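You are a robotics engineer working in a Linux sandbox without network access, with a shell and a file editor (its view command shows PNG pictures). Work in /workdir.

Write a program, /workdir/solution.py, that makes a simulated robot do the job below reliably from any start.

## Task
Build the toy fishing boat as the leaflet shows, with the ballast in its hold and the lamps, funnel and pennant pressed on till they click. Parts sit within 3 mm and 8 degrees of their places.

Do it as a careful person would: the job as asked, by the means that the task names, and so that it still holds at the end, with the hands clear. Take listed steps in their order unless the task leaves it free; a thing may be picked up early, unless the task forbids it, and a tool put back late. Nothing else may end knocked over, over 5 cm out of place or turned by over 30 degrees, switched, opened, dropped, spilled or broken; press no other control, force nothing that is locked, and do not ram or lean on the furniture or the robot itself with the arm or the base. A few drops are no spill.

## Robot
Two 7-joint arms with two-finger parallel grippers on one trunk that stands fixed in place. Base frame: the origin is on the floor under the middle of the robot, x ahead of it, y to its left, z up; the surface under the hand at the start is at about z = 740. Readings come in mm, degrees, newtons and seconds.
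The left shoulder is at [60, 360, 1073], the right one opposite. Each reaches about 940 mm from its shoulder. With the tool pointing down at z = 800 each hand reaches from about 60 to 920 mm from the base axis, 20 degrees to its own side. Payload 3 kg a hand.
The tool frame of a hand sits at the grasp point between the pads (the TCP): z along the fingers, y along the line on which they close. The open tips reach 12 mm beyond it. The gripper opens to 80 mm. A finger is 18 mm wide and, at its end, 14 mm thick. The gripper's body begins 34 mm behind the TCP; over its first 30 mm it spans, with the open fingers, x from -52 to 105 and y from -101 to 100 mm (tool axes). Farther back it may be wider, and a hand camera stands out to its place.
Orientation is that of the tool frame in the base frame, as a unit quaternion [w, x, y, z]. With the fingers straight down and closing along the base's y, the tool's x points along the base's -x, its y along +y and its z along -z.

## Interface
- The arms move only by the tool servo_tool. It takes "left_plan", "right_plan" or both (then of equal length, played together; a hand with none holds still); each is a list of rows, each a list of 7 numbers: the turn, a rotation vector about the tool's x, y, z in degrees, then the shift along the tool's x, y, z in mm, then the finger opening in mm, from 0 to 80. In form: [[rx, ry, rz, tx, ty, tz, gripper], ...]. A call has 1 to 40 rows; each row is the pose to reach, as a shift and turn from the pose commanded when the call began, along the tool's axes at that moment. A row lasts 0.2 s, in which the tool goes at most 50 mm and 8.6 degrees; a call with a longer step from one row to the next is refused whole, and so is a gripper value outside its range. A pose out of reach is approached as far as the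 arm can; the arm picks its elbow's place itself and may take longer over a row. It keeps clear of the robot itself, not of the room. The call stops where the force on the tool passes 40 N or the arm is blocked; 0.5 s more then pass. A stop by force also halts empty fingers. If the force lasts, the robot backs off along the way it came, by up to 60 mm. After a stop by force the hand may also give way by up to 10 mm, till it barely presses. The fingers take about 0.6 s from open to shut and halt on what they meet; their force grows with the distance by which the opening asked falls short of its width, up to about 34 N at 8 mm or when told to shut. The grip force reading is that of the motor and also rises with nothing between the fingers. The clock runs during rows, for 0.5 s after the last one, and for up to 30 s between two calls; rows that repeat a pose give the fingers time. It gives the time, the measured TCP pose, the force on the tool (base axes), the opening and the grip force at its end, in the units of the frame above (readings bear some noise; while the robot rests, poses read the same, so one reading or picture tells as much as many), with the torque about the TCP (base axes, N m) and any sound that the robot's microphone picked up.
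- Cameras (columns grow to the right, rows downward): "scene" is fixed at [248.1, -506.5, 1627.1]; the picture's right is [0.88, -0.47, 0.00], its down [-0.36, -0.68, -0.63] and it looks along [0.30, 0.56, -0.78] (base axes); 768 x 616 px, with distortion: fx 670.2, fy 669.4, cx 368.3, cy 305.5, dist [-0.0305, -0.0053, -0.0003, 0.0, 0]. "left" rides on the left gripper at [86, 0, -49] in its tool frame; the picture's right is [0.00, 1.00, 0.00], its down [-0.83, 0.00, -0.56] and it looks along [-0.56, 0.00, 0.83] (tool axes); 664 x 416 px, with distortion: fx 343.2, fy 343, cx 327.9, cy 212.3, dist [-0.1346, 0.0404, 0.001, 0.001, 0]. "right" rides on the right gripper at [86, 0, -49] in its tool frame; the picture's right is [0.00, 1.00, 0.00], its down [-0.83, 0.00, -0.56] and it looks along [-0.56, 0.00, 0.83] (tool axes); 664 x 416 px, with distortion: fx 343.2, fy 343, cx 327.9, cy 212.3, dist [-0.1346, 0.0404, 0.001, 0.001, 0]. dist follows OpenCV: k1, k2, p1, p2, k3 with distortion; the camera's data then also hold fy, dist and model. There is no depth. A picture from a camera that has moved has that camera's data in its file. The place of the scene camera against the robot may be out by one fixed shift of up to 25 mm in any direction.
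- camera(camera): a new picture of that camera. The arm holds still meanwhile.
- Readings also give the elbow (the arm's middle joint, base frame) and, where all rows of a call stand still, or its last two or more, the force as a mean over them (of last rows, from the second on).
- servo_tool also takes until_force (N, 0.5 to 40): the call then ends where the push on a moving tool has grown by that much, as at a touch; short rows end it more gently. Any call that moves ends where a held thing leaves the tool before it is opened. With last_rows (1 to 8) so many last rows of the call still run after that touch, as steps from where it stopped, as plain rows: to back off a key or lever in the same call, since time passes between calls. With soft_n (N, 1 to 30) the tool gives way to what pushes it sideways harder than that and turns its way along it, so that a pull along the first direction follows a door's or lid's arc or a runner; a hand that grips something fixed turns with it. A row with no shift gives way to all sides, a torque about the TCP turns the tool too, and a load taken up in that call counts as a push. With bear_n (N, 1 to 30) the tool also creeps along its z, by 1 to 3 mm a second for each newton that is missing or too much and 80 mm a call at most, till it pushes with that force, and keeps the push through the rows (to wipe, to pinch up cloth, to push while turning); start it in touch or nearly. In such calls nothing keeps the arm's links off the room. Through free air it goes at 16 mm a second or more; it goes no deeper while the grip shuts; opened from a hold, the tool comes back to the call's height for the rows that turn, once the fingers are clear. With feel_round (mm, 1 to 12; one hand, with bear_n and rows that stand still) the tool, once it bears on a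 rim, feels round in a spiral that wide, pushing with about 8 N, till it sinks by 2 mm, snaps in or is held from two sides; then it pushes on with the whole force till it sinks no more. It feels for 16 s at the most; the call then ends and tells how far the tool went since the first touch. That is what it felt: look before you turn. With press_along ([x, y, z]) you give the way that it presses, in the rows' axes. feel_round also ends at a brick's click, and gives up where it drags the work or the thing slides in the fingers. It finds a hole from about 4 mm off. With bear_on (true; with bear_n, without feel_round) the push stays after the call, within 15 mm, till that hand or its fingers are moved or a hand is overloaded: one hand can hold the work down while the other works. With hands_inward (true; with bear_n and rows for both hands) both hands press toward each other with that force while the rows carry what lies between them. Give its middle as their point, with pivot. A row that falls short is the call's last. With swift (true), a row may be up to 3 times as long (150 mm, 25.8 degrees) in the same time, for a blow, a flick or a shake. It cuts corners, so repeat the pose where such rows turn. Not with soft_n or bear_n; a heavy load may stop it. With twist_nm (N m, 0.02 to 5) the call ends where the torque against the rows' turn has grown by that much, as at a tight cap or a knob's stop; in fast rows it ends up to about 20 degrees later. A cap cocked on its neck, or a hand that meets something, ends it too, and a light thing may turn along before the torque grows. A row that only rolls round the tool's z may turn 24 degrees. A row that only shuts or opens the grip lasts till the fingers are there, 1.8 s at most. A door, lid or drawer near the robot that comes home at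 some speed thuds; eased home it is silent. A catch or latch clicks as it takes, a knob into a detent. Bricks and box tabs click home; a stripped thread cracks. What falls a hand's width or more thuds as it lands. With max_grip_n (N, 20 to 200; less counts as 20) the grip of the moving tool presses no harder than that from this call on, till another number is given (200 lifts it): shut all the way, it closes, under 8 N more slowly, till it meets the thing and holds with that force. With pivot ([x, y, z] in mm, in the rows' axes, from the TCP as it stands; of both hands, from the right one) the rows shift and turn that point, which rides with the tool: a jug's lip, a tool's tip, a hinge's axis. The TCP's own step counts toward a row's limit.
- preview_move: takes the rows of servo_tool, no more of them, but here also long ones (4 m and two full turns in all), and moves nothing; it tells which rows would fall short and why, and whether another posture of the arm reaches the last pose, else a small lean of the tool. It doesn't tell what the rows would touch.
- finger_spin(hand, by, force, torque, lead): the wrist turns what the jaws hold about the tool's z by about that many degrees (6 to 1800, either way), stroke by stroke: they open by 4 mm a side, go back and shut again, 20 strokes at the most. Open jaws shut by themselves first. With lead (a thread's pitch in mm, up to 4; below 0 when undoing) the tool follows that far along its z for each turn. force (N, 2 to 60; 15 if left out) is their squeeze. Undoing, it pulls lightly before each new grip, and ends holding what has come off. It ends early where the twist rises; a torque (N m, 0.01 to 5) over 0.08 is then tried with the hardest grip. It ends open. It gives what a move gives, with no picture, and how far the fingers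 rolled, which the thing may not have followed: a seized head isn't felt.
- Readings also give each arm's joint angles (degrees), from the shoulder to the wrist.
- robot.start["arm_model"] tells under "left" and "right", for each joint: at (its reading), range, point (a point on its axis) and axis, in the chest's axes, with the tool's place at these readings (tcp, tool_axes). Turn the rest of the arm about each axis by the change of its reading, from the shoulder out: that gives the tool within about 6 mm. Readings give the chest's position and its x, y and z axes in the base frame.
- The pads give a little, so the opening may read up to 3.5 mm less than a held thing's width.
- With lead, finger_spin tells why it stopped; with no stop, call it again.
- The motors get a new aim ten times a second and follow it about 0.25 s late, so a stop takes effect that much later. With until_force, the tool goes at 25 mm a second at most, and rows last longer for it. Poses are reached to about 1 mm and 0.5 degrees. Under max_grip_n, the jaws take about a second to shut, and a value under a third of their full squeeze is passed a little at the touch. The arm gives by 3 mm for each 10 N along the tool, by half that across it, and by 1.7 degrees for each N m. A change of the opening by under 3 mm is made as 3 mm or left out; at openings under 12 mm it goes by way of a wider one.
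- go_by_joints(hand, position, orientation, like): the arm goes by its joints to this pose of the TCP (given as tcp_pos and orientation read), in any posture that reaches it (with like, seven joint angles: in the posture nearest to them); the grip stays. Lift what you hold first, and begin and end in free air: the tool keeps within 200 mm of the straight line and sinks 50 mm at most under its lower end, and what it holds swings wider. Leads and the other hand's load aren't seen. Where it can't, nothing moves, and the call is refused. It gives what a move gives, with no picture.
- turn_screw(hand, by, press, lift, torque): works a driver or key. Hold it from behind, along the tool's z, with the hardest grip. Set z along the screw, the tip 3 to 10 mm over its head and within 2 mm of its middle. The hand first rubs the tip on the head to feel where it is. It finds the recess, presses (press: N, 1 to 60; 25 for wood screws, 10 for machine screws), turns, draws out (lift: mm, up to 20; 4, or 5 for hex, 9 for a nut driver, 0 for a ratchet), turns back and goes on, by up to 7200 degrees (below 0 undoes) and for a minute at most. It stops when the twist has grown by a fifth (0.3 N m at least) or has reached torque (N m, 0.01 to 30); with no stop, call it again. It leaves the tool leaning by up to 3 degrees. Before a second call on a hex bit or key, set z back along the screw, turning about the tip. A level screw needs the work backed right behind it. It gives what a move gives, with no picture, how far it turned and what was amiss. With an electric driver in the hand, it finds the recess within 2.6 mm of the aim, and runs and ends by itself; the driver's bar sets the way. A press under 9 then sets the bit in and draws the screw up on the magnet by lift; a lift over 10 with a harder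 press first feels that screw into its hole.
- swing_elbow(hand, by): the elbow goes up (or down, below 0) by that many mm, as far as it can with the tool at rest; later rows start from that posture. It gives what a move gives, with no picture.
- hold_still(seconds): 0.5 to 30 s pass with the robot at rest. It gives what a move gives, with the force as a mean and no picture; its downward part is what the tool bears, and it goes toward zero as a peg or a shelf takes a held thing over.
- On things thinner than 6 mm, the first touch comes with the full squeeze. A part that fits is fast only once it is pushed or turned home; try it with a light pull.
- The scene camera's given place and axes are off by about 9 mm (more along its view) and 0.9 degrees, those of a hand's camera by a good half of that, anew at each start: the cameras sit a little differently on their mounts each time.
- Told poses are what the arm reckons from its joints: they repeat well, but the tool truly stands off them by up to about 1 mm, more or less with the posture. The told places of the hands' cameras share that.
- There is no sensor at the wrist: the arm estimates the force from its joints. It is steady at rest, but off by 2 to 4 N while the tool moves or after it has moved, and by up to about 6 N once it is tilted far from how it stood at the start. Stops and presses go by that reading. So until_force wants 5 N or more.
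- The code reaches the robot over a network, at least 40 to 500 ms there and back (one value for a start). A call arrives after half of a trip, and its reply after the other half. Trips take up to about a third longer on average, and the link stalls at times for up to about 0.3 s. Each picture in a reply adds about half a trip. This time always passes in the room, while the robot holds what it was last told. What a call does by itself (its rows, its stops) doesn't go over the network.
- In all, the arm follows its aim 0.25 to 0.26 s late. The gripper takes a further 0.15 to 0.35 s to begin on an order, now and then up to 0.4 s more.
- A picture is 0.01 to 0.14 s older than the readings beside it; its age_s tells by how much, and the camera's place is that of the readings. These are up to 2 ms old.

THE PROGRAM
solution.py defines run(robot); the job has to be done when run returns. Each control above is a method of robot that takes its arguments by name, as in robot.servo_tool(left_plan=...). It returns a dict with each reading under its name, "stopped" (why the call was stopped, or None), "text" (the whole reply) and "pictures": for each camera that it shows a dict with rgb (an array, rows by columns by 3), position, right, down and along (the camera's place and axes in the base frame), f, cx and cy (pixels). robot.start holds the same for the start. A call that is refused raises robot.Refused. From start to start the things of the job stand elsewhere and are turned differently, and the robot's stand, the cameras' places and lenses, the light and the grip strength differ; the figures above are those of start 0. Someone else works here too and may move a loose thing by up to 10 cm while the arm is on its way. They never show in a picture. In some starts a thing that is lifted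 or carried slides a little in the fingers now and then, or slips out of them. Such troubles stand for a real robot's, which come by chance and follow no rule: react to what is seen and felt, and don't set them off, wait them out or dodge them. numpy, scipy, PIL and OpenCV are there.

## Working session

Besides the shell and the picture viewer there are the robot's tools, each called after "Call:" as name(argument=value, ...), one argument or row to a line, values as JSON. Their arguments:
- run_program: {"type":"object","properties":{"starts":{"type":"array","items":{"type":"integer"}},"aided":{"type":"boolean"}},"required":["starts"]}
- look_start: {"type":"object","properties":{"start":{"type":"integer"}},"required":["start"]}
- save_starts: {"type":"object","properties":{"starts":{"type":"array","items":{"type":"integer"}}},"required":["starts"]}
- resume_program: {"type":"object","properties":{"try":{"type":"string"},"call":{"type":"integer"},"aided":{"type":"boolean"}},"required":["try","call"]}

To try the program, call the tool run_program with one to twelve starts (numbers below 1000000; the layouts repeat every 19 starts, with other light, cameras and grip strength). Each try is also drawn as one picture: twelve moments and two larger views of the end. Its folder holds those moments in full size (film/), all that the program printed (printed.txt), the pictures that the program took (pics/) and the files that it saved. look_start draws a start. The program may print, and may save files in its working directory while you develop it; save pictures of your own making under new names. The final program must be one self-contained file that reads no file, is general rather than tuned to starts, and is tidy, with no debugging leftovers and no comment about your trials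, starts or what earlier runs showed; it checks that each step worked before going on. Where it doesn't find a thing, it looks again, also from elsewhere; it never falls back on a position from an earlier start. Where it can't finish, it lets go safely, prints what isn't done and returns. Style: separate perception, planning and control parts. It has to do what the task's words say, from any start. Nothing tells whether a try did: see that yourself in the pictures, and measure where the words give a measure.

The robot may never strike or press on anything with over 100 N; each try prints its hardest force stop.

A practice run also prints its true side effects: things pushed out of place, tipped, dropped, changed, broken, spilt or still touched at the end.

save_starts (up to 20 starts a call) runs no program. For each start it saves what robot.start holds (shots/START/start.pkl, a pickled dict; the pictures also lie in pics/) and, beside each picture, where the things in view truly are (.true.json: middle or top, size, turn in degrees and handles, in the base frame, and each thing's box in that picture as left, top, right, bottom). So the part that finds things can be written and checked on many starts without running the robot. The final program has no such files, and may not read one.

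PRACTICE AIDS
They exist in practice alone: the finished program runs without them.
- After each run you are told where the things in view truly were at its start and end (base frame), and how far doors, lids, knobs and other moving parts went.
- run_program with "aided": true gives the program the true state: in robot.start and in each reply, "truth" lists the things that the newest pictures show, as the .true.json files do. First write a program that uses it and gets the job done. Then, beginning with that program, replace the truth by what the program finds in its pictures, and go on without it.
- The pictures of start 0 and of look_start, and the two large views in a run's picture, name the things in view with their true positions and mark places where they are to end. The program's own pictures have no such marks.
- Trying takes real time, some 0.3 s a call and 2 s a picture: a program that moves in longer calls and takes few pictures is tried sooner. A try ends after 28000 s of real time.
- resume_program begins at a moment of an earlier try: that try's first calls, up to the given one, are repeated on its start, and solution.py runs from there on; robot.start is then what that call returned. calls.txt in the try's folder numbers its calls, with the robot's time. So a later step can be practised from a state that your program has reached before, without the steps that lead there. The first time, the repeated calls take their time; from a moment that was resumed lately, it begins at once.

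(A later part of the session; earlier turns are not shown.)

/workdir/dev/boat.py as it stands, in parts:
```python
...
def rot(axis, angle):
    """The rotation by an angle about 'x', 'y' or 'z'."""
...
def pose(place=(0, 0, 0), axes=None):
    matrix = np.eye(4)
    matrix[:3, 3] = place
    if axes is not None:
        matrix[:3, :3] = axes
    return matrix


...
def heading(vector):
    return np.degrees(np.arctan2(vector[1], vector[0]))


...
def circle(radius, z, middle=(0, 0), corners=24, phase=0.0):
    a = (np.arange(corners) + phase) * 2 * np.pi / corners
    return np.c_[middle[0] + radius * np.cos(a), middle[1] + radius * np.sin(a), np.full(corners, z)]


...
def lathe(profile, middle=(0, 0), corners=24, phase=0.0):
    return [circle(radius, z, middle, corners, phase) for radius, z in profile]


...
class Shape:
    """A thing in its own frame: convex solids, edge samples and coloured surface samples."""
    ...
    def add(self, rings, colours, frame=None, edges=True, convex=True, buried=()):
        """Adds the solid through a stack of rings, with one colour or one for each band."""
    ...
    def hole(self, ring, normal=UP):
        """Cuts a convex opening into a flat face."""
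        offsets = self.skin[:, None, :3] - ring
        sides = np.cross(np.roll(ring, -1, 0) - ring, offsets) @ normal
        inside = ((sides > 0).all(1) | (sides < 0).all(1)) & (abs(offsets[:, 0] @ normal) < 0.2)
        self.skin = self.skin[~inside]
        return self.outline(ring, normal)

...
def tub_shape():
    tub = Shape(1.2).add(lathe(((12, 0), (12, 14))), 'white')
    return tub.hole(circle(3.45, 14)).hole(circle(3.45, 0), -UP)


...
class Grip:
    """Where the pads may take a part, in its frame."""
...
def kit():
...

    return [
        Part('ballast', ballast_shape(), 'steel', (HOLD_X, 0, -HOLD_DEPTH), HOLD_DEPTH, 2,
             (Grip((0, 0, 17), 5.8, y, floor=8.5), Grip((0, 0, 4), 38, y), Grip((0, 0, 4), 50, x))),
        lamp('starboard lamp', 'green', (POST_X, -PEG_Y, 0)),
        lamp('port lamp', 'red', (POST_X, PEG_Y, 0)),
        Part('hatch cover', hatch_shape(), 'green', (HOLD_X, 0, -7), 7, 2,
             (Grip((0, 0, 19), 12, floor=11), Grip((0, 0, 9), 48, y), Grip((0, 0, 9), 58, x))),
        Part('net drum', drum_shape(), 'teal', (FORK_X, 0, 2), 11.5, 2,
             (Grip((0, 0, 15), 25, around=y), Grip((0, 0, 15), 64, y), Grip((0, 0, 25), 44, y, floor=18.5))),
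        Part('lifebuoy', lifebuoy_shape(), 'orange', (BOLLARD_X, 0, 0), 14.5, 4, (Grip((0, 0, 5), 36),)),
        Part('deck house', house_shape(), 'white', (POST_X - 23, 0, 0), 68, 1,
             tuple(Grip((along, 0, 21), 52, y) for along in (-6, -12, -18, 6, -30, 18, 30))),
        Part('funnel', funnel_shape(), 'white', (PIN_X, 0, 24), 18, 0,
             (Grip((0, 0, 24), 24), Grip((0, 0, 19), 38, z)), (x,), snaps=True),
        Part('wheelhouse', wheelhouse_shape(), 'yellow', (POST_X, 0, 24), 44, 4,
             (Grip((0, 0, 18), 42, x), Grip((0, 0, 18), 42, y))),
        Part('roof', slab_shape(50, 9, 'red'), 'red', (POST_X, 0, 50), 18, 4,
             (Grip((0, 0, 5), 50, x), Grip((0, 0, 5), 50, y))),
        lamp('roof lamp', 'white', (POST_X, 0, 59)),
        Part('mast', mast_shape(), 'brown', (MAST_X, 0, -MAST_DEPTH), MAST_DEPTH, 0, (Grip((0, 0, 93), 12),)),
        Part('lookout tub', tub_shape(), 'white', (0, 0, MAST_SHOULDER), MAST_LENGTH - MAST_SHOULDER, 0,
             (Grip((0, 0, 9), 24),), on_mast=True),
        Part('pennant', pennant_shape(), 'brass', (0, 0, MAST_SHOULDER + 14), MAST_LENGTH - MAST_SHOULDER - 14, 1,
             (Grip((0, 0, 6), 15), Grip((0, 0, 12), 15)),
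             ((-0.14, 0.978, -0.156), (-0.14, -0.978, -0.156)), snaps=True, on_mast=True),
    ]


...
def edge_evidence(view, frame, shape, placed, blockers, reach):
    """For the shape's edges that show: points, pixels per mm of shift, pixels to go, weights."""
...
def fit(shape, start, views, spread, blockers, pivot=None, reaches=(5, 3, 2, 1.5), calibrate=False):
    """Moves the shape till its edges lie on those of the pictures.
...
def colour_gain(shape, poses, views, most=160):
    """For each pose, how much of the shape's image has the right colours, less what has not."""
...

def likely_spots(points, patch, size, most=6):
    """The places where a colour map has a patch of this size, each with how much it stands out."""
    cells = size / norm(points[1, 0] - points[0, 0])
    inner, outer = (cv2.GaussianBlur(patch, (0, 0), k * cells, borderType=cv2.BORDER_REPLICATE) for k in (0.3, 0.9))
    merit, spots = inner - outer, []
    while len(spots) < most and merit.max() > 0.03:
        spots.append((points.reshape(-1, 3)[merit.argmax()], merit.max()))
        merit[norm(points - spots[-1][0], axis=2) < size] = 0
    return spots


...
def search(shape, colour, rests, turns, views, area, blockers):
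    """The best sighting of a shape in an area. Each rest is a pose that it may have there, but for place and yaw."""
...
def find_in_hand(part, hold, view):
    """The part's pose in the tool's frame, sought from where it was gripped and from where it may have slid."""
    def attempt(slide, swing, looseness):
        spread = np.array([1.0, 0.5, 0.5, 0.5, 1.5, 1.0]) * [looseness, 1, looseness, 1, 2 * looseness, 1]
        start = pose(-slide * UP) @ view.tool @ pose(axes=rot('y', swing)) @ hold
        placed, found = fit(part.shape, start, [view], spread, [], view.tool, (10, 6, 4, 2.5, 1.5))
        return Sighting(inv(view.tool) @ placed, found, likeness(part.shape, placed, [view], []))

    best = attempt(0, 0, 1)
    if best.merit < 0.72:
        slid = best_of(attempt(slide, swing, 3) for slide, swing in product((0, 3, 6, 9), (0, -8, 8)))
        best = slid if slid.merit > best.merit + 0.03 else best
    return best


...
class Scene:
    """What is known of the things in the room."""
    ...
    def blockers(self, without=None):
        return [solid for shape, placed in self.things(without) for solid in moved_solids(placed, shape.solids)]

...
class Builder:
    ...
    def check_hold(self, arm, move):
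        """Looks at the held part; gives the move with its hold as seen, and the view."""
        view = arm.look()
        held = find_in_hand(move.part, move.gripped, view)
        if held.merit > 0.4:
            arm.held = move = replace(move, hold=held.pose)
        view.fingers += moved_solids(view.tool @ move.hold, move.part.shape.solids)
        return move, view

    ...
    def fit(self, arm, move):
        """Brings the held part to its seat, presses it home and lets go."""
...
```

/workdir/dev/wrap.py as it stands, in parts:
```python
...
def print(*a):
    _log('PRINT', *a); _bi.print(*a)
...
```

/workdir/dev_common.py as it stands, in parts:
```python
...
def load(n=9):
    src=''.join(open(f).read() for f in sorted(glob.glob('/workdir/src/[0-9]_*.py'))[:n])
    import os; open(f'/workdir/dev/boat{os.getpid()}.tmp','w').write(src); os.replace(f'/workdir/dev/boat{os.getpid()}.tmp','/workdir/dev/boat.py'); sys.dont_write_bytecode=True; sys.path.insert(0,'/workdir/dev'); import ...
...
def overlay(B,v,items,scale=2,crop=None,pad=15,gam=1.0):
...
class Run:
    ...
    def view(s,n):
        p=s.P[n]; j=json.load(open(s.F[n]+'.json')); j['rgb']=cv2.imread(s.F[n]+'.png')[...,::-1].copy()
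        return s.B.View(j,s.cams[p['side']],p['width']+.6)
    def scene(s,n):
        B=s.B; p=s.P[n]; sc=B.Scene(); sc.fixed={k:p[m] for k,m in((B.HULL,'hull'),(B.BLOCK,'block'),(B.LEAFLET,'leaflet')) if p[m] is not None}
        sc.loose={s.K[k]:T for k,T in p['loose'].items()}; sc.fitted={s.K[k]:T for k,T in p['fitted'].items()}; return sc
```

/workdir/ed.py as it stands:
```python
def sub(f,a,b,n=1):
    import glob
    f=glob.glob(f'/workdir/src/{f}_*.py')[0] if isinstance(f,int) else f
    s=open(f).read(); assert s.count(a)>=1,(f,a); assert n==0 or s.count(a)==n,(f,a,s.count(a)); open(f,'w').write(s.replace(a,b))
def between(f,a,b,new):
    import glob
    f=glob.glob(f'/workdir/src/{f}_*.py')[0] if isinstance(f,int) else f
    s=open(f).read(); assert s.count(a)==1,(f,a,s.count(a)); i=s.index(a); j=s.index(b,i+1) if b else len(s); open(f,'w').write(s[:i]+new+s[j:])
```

View /workdir/dev/o.png

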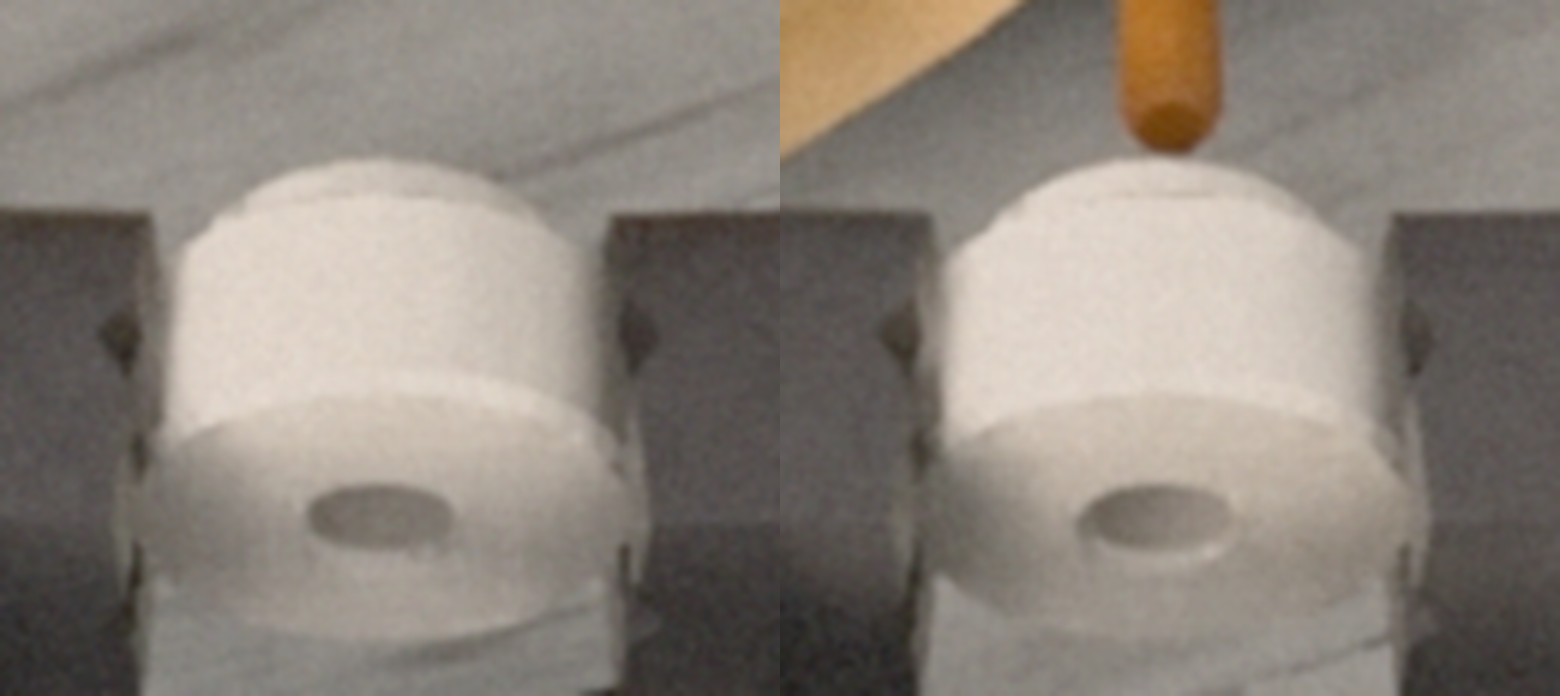

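```bash
cd /workdir && cat > t9.py <<'EOF'
from dev_common import *
from itertools import product
B=load(); R=Run(B,'023'); K=R.K; inv=np.linalg.inv; p=K['lookout tub']
C=[]
for n in (349,354,356,371,376,425):
    v=R.view(n); t=R.P[n]['truth']['lookout tub']; T=B.pose(np.array(t['centre'])-[0,0,7])
    if n in (354,356,371): T=v.tool@B.pose((0,0,13.08),B.DOWN)
    C.append((v,T))
def shape(rf,h,rb):
    s=B.Shape(1.2).add(B.lathe(((rf,0),(rf,h))),'white',buried=(1,)).add(B.lathe(((rb,h),(12,14))),'white')
    return s.hole(B.circle(3.45,14))
res=[]
for rf,h,rb in product((8,8.5,9,9.5,10),(2,3,4,5),(10.5,11,11.5,12)):
    s=shape(rf,h,rb); sc=[]
    for v,T in C:
        T2,_=B.fit(s,T,[v],(1,1,1,.3,.3,.1),[],reaches=(5,3,2,1.5))
        _,sl,g,w=B.edge_evidence(v,v.frame,s,T2,[],1.5); sc.append(np.mean((w>0)*np.exp(-(g/.6)**2)))
    res.append((np.mean(sc),rf,h,rb,np.array(sc)))
res.sort(key=lambda r:-r[0])
for r in res[:6]: print(r)
s=shape(*res[0][1:4]); ims=[]
for v,T in C[:2]+C[3:5]:
    T2,_=B.fit(s,T,[v],(1,1,1,.3,.3,.1),[],reaches=(5,3,2,1.5)); ims.append(cv2.resize(overlay(B,v,[(s,T2)],5,None,8),(400,400)))
cv2.imwrite('dev/o.png',np.hstack(ims))
EOF
python3 t9.py
```

```text
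(np.float64(0.546677815791914), 8, 5, 12, array([0.75, 0.47, 0.48, 0.43, 0.65, 0.51]))
(np.float64(0.5004795819645786), 8.5, 5, 12, array([0.7 , 0.41, 0.42, 0.36, 0.61, 0.51]))
(np.float64(0.4932627585389902), 8, 5, 11.5, array([0.68, 0.43, 0.44, 0.39, 0.56, 0.46]))
(np.float64(0.49186985983103343), 9.5, 5, 12, array([0.72, 0.39, 0.4 , 0.35, 0.59, 0.5 ]))
(np.float64(0.4907376060027098), 9, 5, 12, array([0.68, 0.39, 0.41, 0.33, 0.59, 0.53]))
(np.float64(0.4834913855967282), 10, 5, 12, array([0.69, 0.39, 0.4 , 0.34, 0.58, 0.49]))
```

View /workdir/dev/o.png

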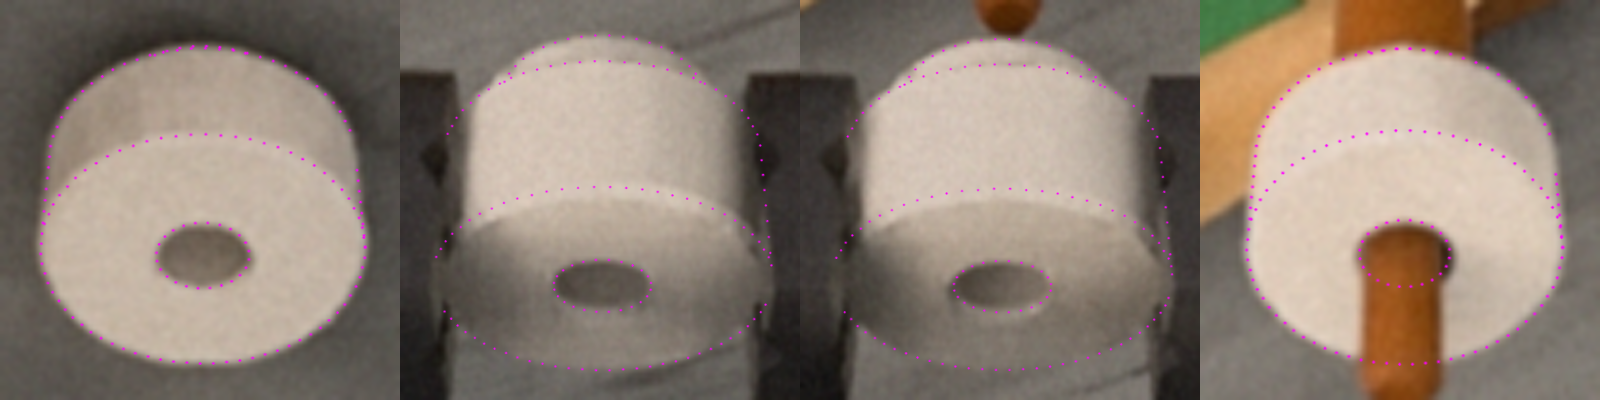

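```bash
cd /workdir && python3 - <<'EOF'
from ed import *
sub(2,"tub = Shape(1.2).add(lathe(((12, 0), (12, 14))), 'white')","tub = Shape(1.2).add(lathe(((8, 0), (8, 5))), 'white', buried=(1,)).add(lathe(((12, 5), (11.8, 14))), 'white')")
sub(2,"Grip((0, 0, 9), 24),), on_mast","Grip((0, 0, 10), 24),), on_mast")
sub(3,"best = slid if slid.merit > best.merit + 0.03 else best","best = slid if slid.merit > best.merit and slid.edges > best.edges + 0.05 else best")
sub(6,"if held.merit > 0.4:","if held.edges > 0.4:")
EOF
cat > t9.py <<'EOF'
from dev_common import *
B=load(); R=Run(B,'023'); K=R.K; inv=np.linalg.inv
V=[R.view(n) for n in R.P if n<=33]; sc=R.scene(min(n for n in R.P if n>33)); p=K['net drum']
T=B.pose((700,325,740),B.rot('z',121))
def hook(name):
    f=getattr(B,name)
    def g(*a,**k):
        r=f(*a,**k)
        if name=='likely_spots': print(name,r)
        if name=='climb': print(name,a[1][:3,3],B.heading(a[1][:3,0]),'->',r[:3,3],B.heading(r[:3,0]),B.colour_gain(p.shape,np.array([a[1],r,T]),a[3]),[V.index(v) for v in a[3]])
        if name=='settle': print(name,r.pose[:3,3],B.heading(r.pose[:3,0]),r.edges,r.colours)
        return r
    setattr(B,name,g)
for n in ('likely_spots','climb','settle'): hook(n)
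f=B.search(p.shape,'teal',[B.pose(740*B.UP)],2,V,B.Scene.AREA,sc.blockers())
EOF
python3 t9.py
```

```text
likely_spots [(array([705.  , 323.  , 763.02]), np.float32(0.54092395))]
climb [710.83 328.91 740.  ] 119.99999999999999 -> [710.4  328.92 740.  ] 117.03999999999999 [1.18 1.59 1.37] [8, 13, 10]
settle [710.37 330.8  740.25] 122.52138935158221 0.17510259917920656 0.3934875877082924
settle [710.3  332.44 740.14] -144.1509355910827 0.17073170731707318 0.3329667396410963
```

```bash
cd /workdir && wc -l src/*.py && cat src/5_control.py src/6_job.py
```

```text
  232 src/1_geometry.py
  245 src/2_kit.py
  518 src/3_perception.py
  436 src/4_planning.py
  100 src/5_control.py
  265 src/6_job.py
 1796 total
# ======================================================================================
# Control
# ======================================================================================

TOUCH = 7.0     # the force at which a guarded move ends


class Setback(Exception):
    """A step has not worked; its part is to be looked for and tried again."""


def line(start, goal, step):
    """Tool poses along the straight way to a goal."""
    shift, swing = goal[:3, 3] - start[:3, 3], turn_of(goal @ inv(start))
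    rows = int(np.ceil(max(norm(shift) / step, norm(swing) / min(7, step), 1)))
    return [pose(start[:3, 3] + share * shift, turn(share * swing) @ start[:3, :3])
            for share in np.arange(1, rows + 1) / rows]


class Arm:
    """One arm, with its gripper and its camera."""
    ROWS = 24

    def __init__(self, robot, side):
        self.robot, self.side, self.camera = robot, side, Camera()
        self.bias = np.zeros(3)     # the tool's place as pictures tell it, less its reading
        self.opening = 80.0
        self.held = None            # the move whose part is in the fingers
        self.clicked = False
        self.note(robot.start)

    def note(self, reply):
        w, x, y, z = reply[f'{self.side}_orientation']
        self.reading = np.array(reply[f'{self.side}_tcp_pos'], float)
        self.tool = pose(self.reading + self.bias, Rotation.from_quat([x, y, z, w]).as_matrix())
        self.joints = np.array(reply[f'{self.side}_joint angles'], float)
        self.width, self.stopped = reply[f'{self.side}_width'], reply.get('stopped')
        self.clicked |= any(word in row for row in reply.get('text', '').splitlines() if row.startswith('heard')
                            for word in ('snap', 'click'))

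    def look(self):
        view = View(self.robot.camera(camera=self.side)['pictures'][self.side], self.camera, self.width + 0.6)
        self.tool, self.bias = view.tool, view.tool[:3, 3] - self.reading
        return view

    def play(self, path, **options):
        """Takes the tool through the poses; tells whether it got to the last without a stop."""
        poses = [self.tool] + path + path[-1:]
        for first in range(0, len(poses) - 1, self.ROWS):
            steps = inv(poses[first]) @ np.array(poses[first + 1:first + 1 + self.ROWS])
            rows = np.c_[turn_of(steps), steps[:, :3, 3], np.full(len(steps), self.opening)]
            try:
                self.note(self.robot.servo_tool(**{f'{self.side}_plan': rows.tolist()}, **options))
            except self.robot.Refused as refusal:
                raise Setback(f'a move was refused: {refusal}') from None
            if self.held and (self.width < self.held.grip.width - 4.5 or 'left the tool' in (self.stopped or '')):
                raise Setback('it has slipped out of the fingers')
            if self.stopped:
                return False
        return True

    def follow(self, path):
        """Goes along a path that is meant to be free."""
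        if not self.play(path):
            raise Setback(f'the {self.side} arm was stopped: {self.stopped}')
        if norm(self.tool[:3, 3] - path[-1][:3, 3]) > 12:
            raise Setback(f'the {self.side} arm fell short')

    def move(self, goal, step=25.0):
        self.follow(line(self.tool, goal, step))

    def feel(self, path, force=TOUCH):
        """Goes along a path till the tool meets something; tells whether it did."""
        return not self.play(path, until_force=force)

    def feel_round(self, down):
        """Bears on a rim in this direction, and circles on it till the held part sinks."""
        self.play([self.tool], bear_n=9, feel_round=3.5, press_along=(down @ self.tool[:3, :3]).tolist())

    def set_opening(self, opening):
        self.opening = float(np.clip(opening, 0, 80))
        self.play([self.tool])

    def raise_elbow(self):
        try:
            self.note(self.robot.swing_elbow(hand=self.side, by=150))
        except self.robot.Refused as refusal:
            raise Setback(f'the elbow would not rise: {refusal}') from None

    def reset_posture(self, joints):
        """Takes up a posture that leaves the tool where it is."""
        x, y, z, w = Rotation.from_matrix(self.tool[:3, :3]).as_quat()
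        try:
            self.note(self.robot.go_by_joints(hand=self.side, position=self.reading.tolist(),
                                              orientation=[w, x, y, z], like=joints.tolist()))
        except self.robot.Refused:
            return False
        return True


# ======================================================================================
# The job
# ======================================================================================

class Builder:
    """Looks the table over, then fits one part after another."""
    TRIES = 9

    def __init__(self, robot):
        chest = pose(robot.start['chest position'], np.array(robot.start['chest axes']).T)
        self.arms = {side: Arm(robot, side) for side in SIDES}
        self.parts, self.scene, self.last_seen = kit(), Scene(), {}
        self.planner = Planner({side: Kinematics(robot.start['arm_model'][side], chest) for side in SIDES}, self.scene)

    def build(self):
        """Does the job; gives the parts that are not on the boat."""
        self.survey()
        for part in self.parts:
            if not self.install(part):
                break
        for arm in self.arms.values():
            self.park(arm)
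        return [part for part in self.parts if part not in self.scene.fitted]

    # Getting about

    def travel(self, arm, goal, load=None, doubtful=False):
        if abs(arm.joints[2]) > 35:
            arm.raise_elbow()
        path = self.planner.route(arm.side, arm.tool, arm.joints, goal, max(arm.opening, arm.width), load, doubtful)
        if path is None:
            raise Setback('there is no free way')
        arm.follow(path)

    def park(self, arm):
        parking = self.planner.parking(arm.side)
        if norm(arm.tool[:3, 3] - parking[:3, 3]) > 20:
            self.travel(arm, parking, doubtful=True)
        if self.planner.twisted(arm.joints):
            arm.reset_posture(self.planner.kinematics[arm.side].solve(parking[None])[0][0])

    def ready(self, side):
        """The arm of this side, in a natural posture and with the other out of its way."""
        for arm in self.arms.values():
            if arm.side != side or self.planner.twisted(arm.joints):
                self.park(arm)
        return self.arms[side]

    # Looking

    def look_from(self, side, tools):
        """Views from those of the tool poses that can be reached."""
        arm, views = self.ready(side), []
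        arm.opening = 80.0
        for tool in tools:
            try:
                self.travel(arm, tool)
            except Setback:
                continue
            views.append(arm.look())
        return views

    def overview(self):
        return [view for side in SIDES for view in self.look_from(side, self.planner.overlooks(side))]

    def survey(self):
        views = self.overview()
        if not self.scene.find_hull(views):
            raise Setback('the hull is not to be seen')
        for side in reversed(SIDES):
            views += self.look_from(side, self.planner.hull_views(side))
        self.scene.calibrate(views)
        self.scene.take_stock(self.parts, views)

    def locate(self, part):
        """Looks for a loose part around the place where it last was, and then all over the table."""
        near = self.scene.loose.pop(part, self.last_seen.get(part))
        if near is not None:
            near = near[:3, 3]
            side = 'left' if near[1] > self.scene.hull[1, 3] / 2 else 'right'
            views = self.look_from(side, self.planner.views_around(side, near))
            seat = self.scene.seat(part)
            if not part.snaps and self.scene.confirm(part, seat, views_of(seat[:3, 3], views, [])):
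                return
            if self.scene.find_fallen(part, views, around(near, 170)):
                return
        if not self.scene.find_fallen(part, self.overview(), Scene.AREA):
            raise Setback('it is not to be seen')

    # Handling

    def install(self, part):
        """Gets a part onto the boat, by as many moves as that takes; tells whether it is there."""
        setbacks, doubtful = 0, part not in self.scene.loose
        for _ in range(2 * self.TRIES):
            try:
                if doubtful:
                    self.locate(part)
                doubtful = False
                if part not in self.scene.fitted:
                    self.advance(part)
            except Setback as setback:
                print(f'{part.name}: {setback}')
                setbacks, doubtful = setbacks + 1, True
            if part in self.scene.fitted or setbacks == self.TRIES:
                break
        return part in self.scene.fitted

    def advance(self, part):
        """Makes the part's next move; the hand is empty afterwards, whatever happens."""
        move = self.planner.next_move(part)
        if move is None:
            raise Setback('there is no way to take it')
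        arm = self.ready(move.side)
        try:
            move = self.take(arm, move)
            if move:
                (self.fit if move.final else self.put_down)(arm, move)
        except Setback:
            if arm.held:
                self.get_rid(arm, arm.held)
            raise

    def get_rid(self, arm, move):
        """Empties the hand after a setback: a part that is still in it goes back on the table."""
        self.last_seen[move.part] = arm.tool @ move.hold
        if arm.width > move.grip.width - 4.5:
            way_out = self.planner.way_out(move, arm.tool)
            try:
                arm.move(raised(arm.tool, 15), 4)
                return self.put_down(arm, way_out or replace(move, goal=move.start))
            except Setback:
                self.last_seen[move.part] = arm.tool @ move.hold
        arm.held = None
        arm.set_opening(move.span + GAPS[2])
        arm.play(line(arm.tool, raised(arm.tool, 40), 8))

    def sight(self, arm, move):
        """Looks at the part on the way down to it; gives the move as it now has to be, or None if it needs a new plan."""
        part, scene, views = move.part, self.scene, []
        planned = scene.loose[part]
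        for height in LOOK_HEIGHTS:
            if views:
                arm.move(backed(move.pick, height))
            else:
                self.travel(arm, backed(move.pick, height))
            before = scene.loose[part]
            views.append(arm.look())
            scene.refresh(views[-1], part)
            if not scene.recognise(part, views):
                raise Setback('it is not where it was')
            move = replace(move, start=move.start @ inv(before) @ scene.loose[part])
            if differs(part, planned, scene.loose[part]):
                return None
        return move

    def take(self, arm, move):
        """Picks the part up; gives the move with the hold that it has, or None if it needs a new plan."""
        part = move.part
        arm.opening = self.planner.opening(move, move.pick, move.span)
        move = self.sight(arm, move)
        if move is None:
            return None
        far, near = backed(move.pick, LOOK_HEIGHTS[1] - 8), backed(move.pick, 6)
        arm.feel(line(arm.tool, far, 4) + line(far, near, 4) + line(near, move.pick, 1.5))
        if norm(arm.tool[:3, 3] - move.pick[:3, 3]) > 3:
            self.retreat(arm)
            raise Setback('the fingers met something on the way down')
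        arm.set_opening(0)
        if not move.grip.width - 3.5 < arm.width < move.span + 2:
            arm.set_opening(move.span + GAPS[1])
            self.retreat(arm)
            raise Setback('the fingers did not shut on it')
        hold = centred(inv(arm.tool) @ move.start, move.grip)
        arm.held = move = replace(move, hold=hold, gripped=hold)
        del self.scene.loose[part]
        arm.move(raised(arm.tool, 34 if part.name == 'mast' else 20), 6)
        return move

    def retreat(self, arm, distance=55):
        arm.follow(line(arm.tool, backed(arm.tool, 15), 5) + line(backed(arm.tool, 15), backed(arm.tool, distance), 20))

    def let_go(self, arm, move):
        arm.held, self.last_seen[move.part] = None, arm.tool @ move.hold
        arm.set_opening(self.planner.opening(move, arm.tool, arm.width + 0.6))
        self.retreat(arm)

    def check_hold(self, arm, move):
        """Looks at the held part; gives the move with its hold as seen, and the view."""
        view = arm.look()
        held = find_in_hand(move.part, move.gripped, view)
        if held.edges > 0.4:
            arm.held = move = replace(move, hold=held.pose)
        view.fingers += moved_solids(view.tool @ move.hold, move.part.shape.solids)
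        return move, view

    def put_down(self, arm, move):
        part = move.part
        self.travel(arm, raised(move.put, 20), move.load)
        near = raised(move.put, 6)
        arm.feel(line(arm.tool, near, 4) + line(near, raised(move.put, -3), 1), 5)
        placed = arm.tool @ move.hold
        self.let_go(arm, move)
        self.scene.loose[part] = part.settled(placed)

    def align(self, arm, move, views):
        """Looks at the held part and at its seat; gives the move as it has to be."""
        move, view = self.check_hold(arm, move)
        views[1:] = [view]
        spin = inv(self.scene.seat(move.part)) @ move.goal
        if not self.scene.track_boat(views) and not move.part.on_mast:
            raise Setback('the boat is not where it was')
        if move.part.on_mast and not self.scene.track_mast(views[-1:]):
            raise Setback('the mast is not where it was')
        return replace(move, goal=self.scene.seat(move.part) @ spin)

    def insert(self, arm, move, offset):
        """Lowers the held part, and feels for the opening where it stands on a rim; tells whether it got down."""
        part, low = move.part, 3.5 + move.part.snaps
        above = move.over(part.lead + 3, offset)
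        arm.feel(line(arm.tool, above, 1.5) + line(above, move.over(-5, offset), 1.5))
        for _ in range(0 if part.on_mast else 3):
            height = self.height_over_seat(arm, move)
            if height > low:
                arm.feel_round(-move.goal[:3, 2])
            if self.height_over_seat(arm, move) > height - 1.5:
                break
        return self.height_over_seat(arm, move) < low

    def fit(self, arm, move):
        """Brings the held part to its seat, presses it home and lets go."""
        part, views = move.part, []
        self.travel(arm, move.over(part.lead + 22), move.load)
        move = self.align(arm, move, views)
        arm.move(move.over(part.lead + 5), 12)
        arm.clicked = False
        for offset in PECKS if part.on_mast else PECKS[::4]:
            move = self.align(arm, move, views)
            if self.insert(arm, move, offset):
                break
            arm.move(raised(arm.tool, part.lead + 5 - self.height_over_seat(arm, move)), 4)
        else:
            raise Setback('it does not go onto its seat')
        for force in (18, 25, 32) if part.snaps else ():
            if not arm.clicked:
                arm.feel(line(arm.tool, pose(-23 * move.goal[:3, 2]) @ arm.tool, 1.1), force)
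        if part.snaps and not arm.clicked:
            raise Setback('it does not click')
        self.let_go(arm, move)
        if part.snaps:
            self.scene.note_fitted(part, move.goal)
        elif not self.scene.confirm(part, move.goal, [arm.look()]):
            raise Setback('it is not seen on its seat')

    @staticmethod
    def height_over_seat(arm, move):
        return (inv(move.goal) @ arm.tool @ move.hold)[2, 3]


def run(robot):
    try:
        missing = [part.name for part in Builder(robot).build()]
    except Setback as setback:
        missing = [f'the whole boat ({setback})']
    print('Not done: ' + ', '.join(missing) if missing else 'The boat is built.')
```

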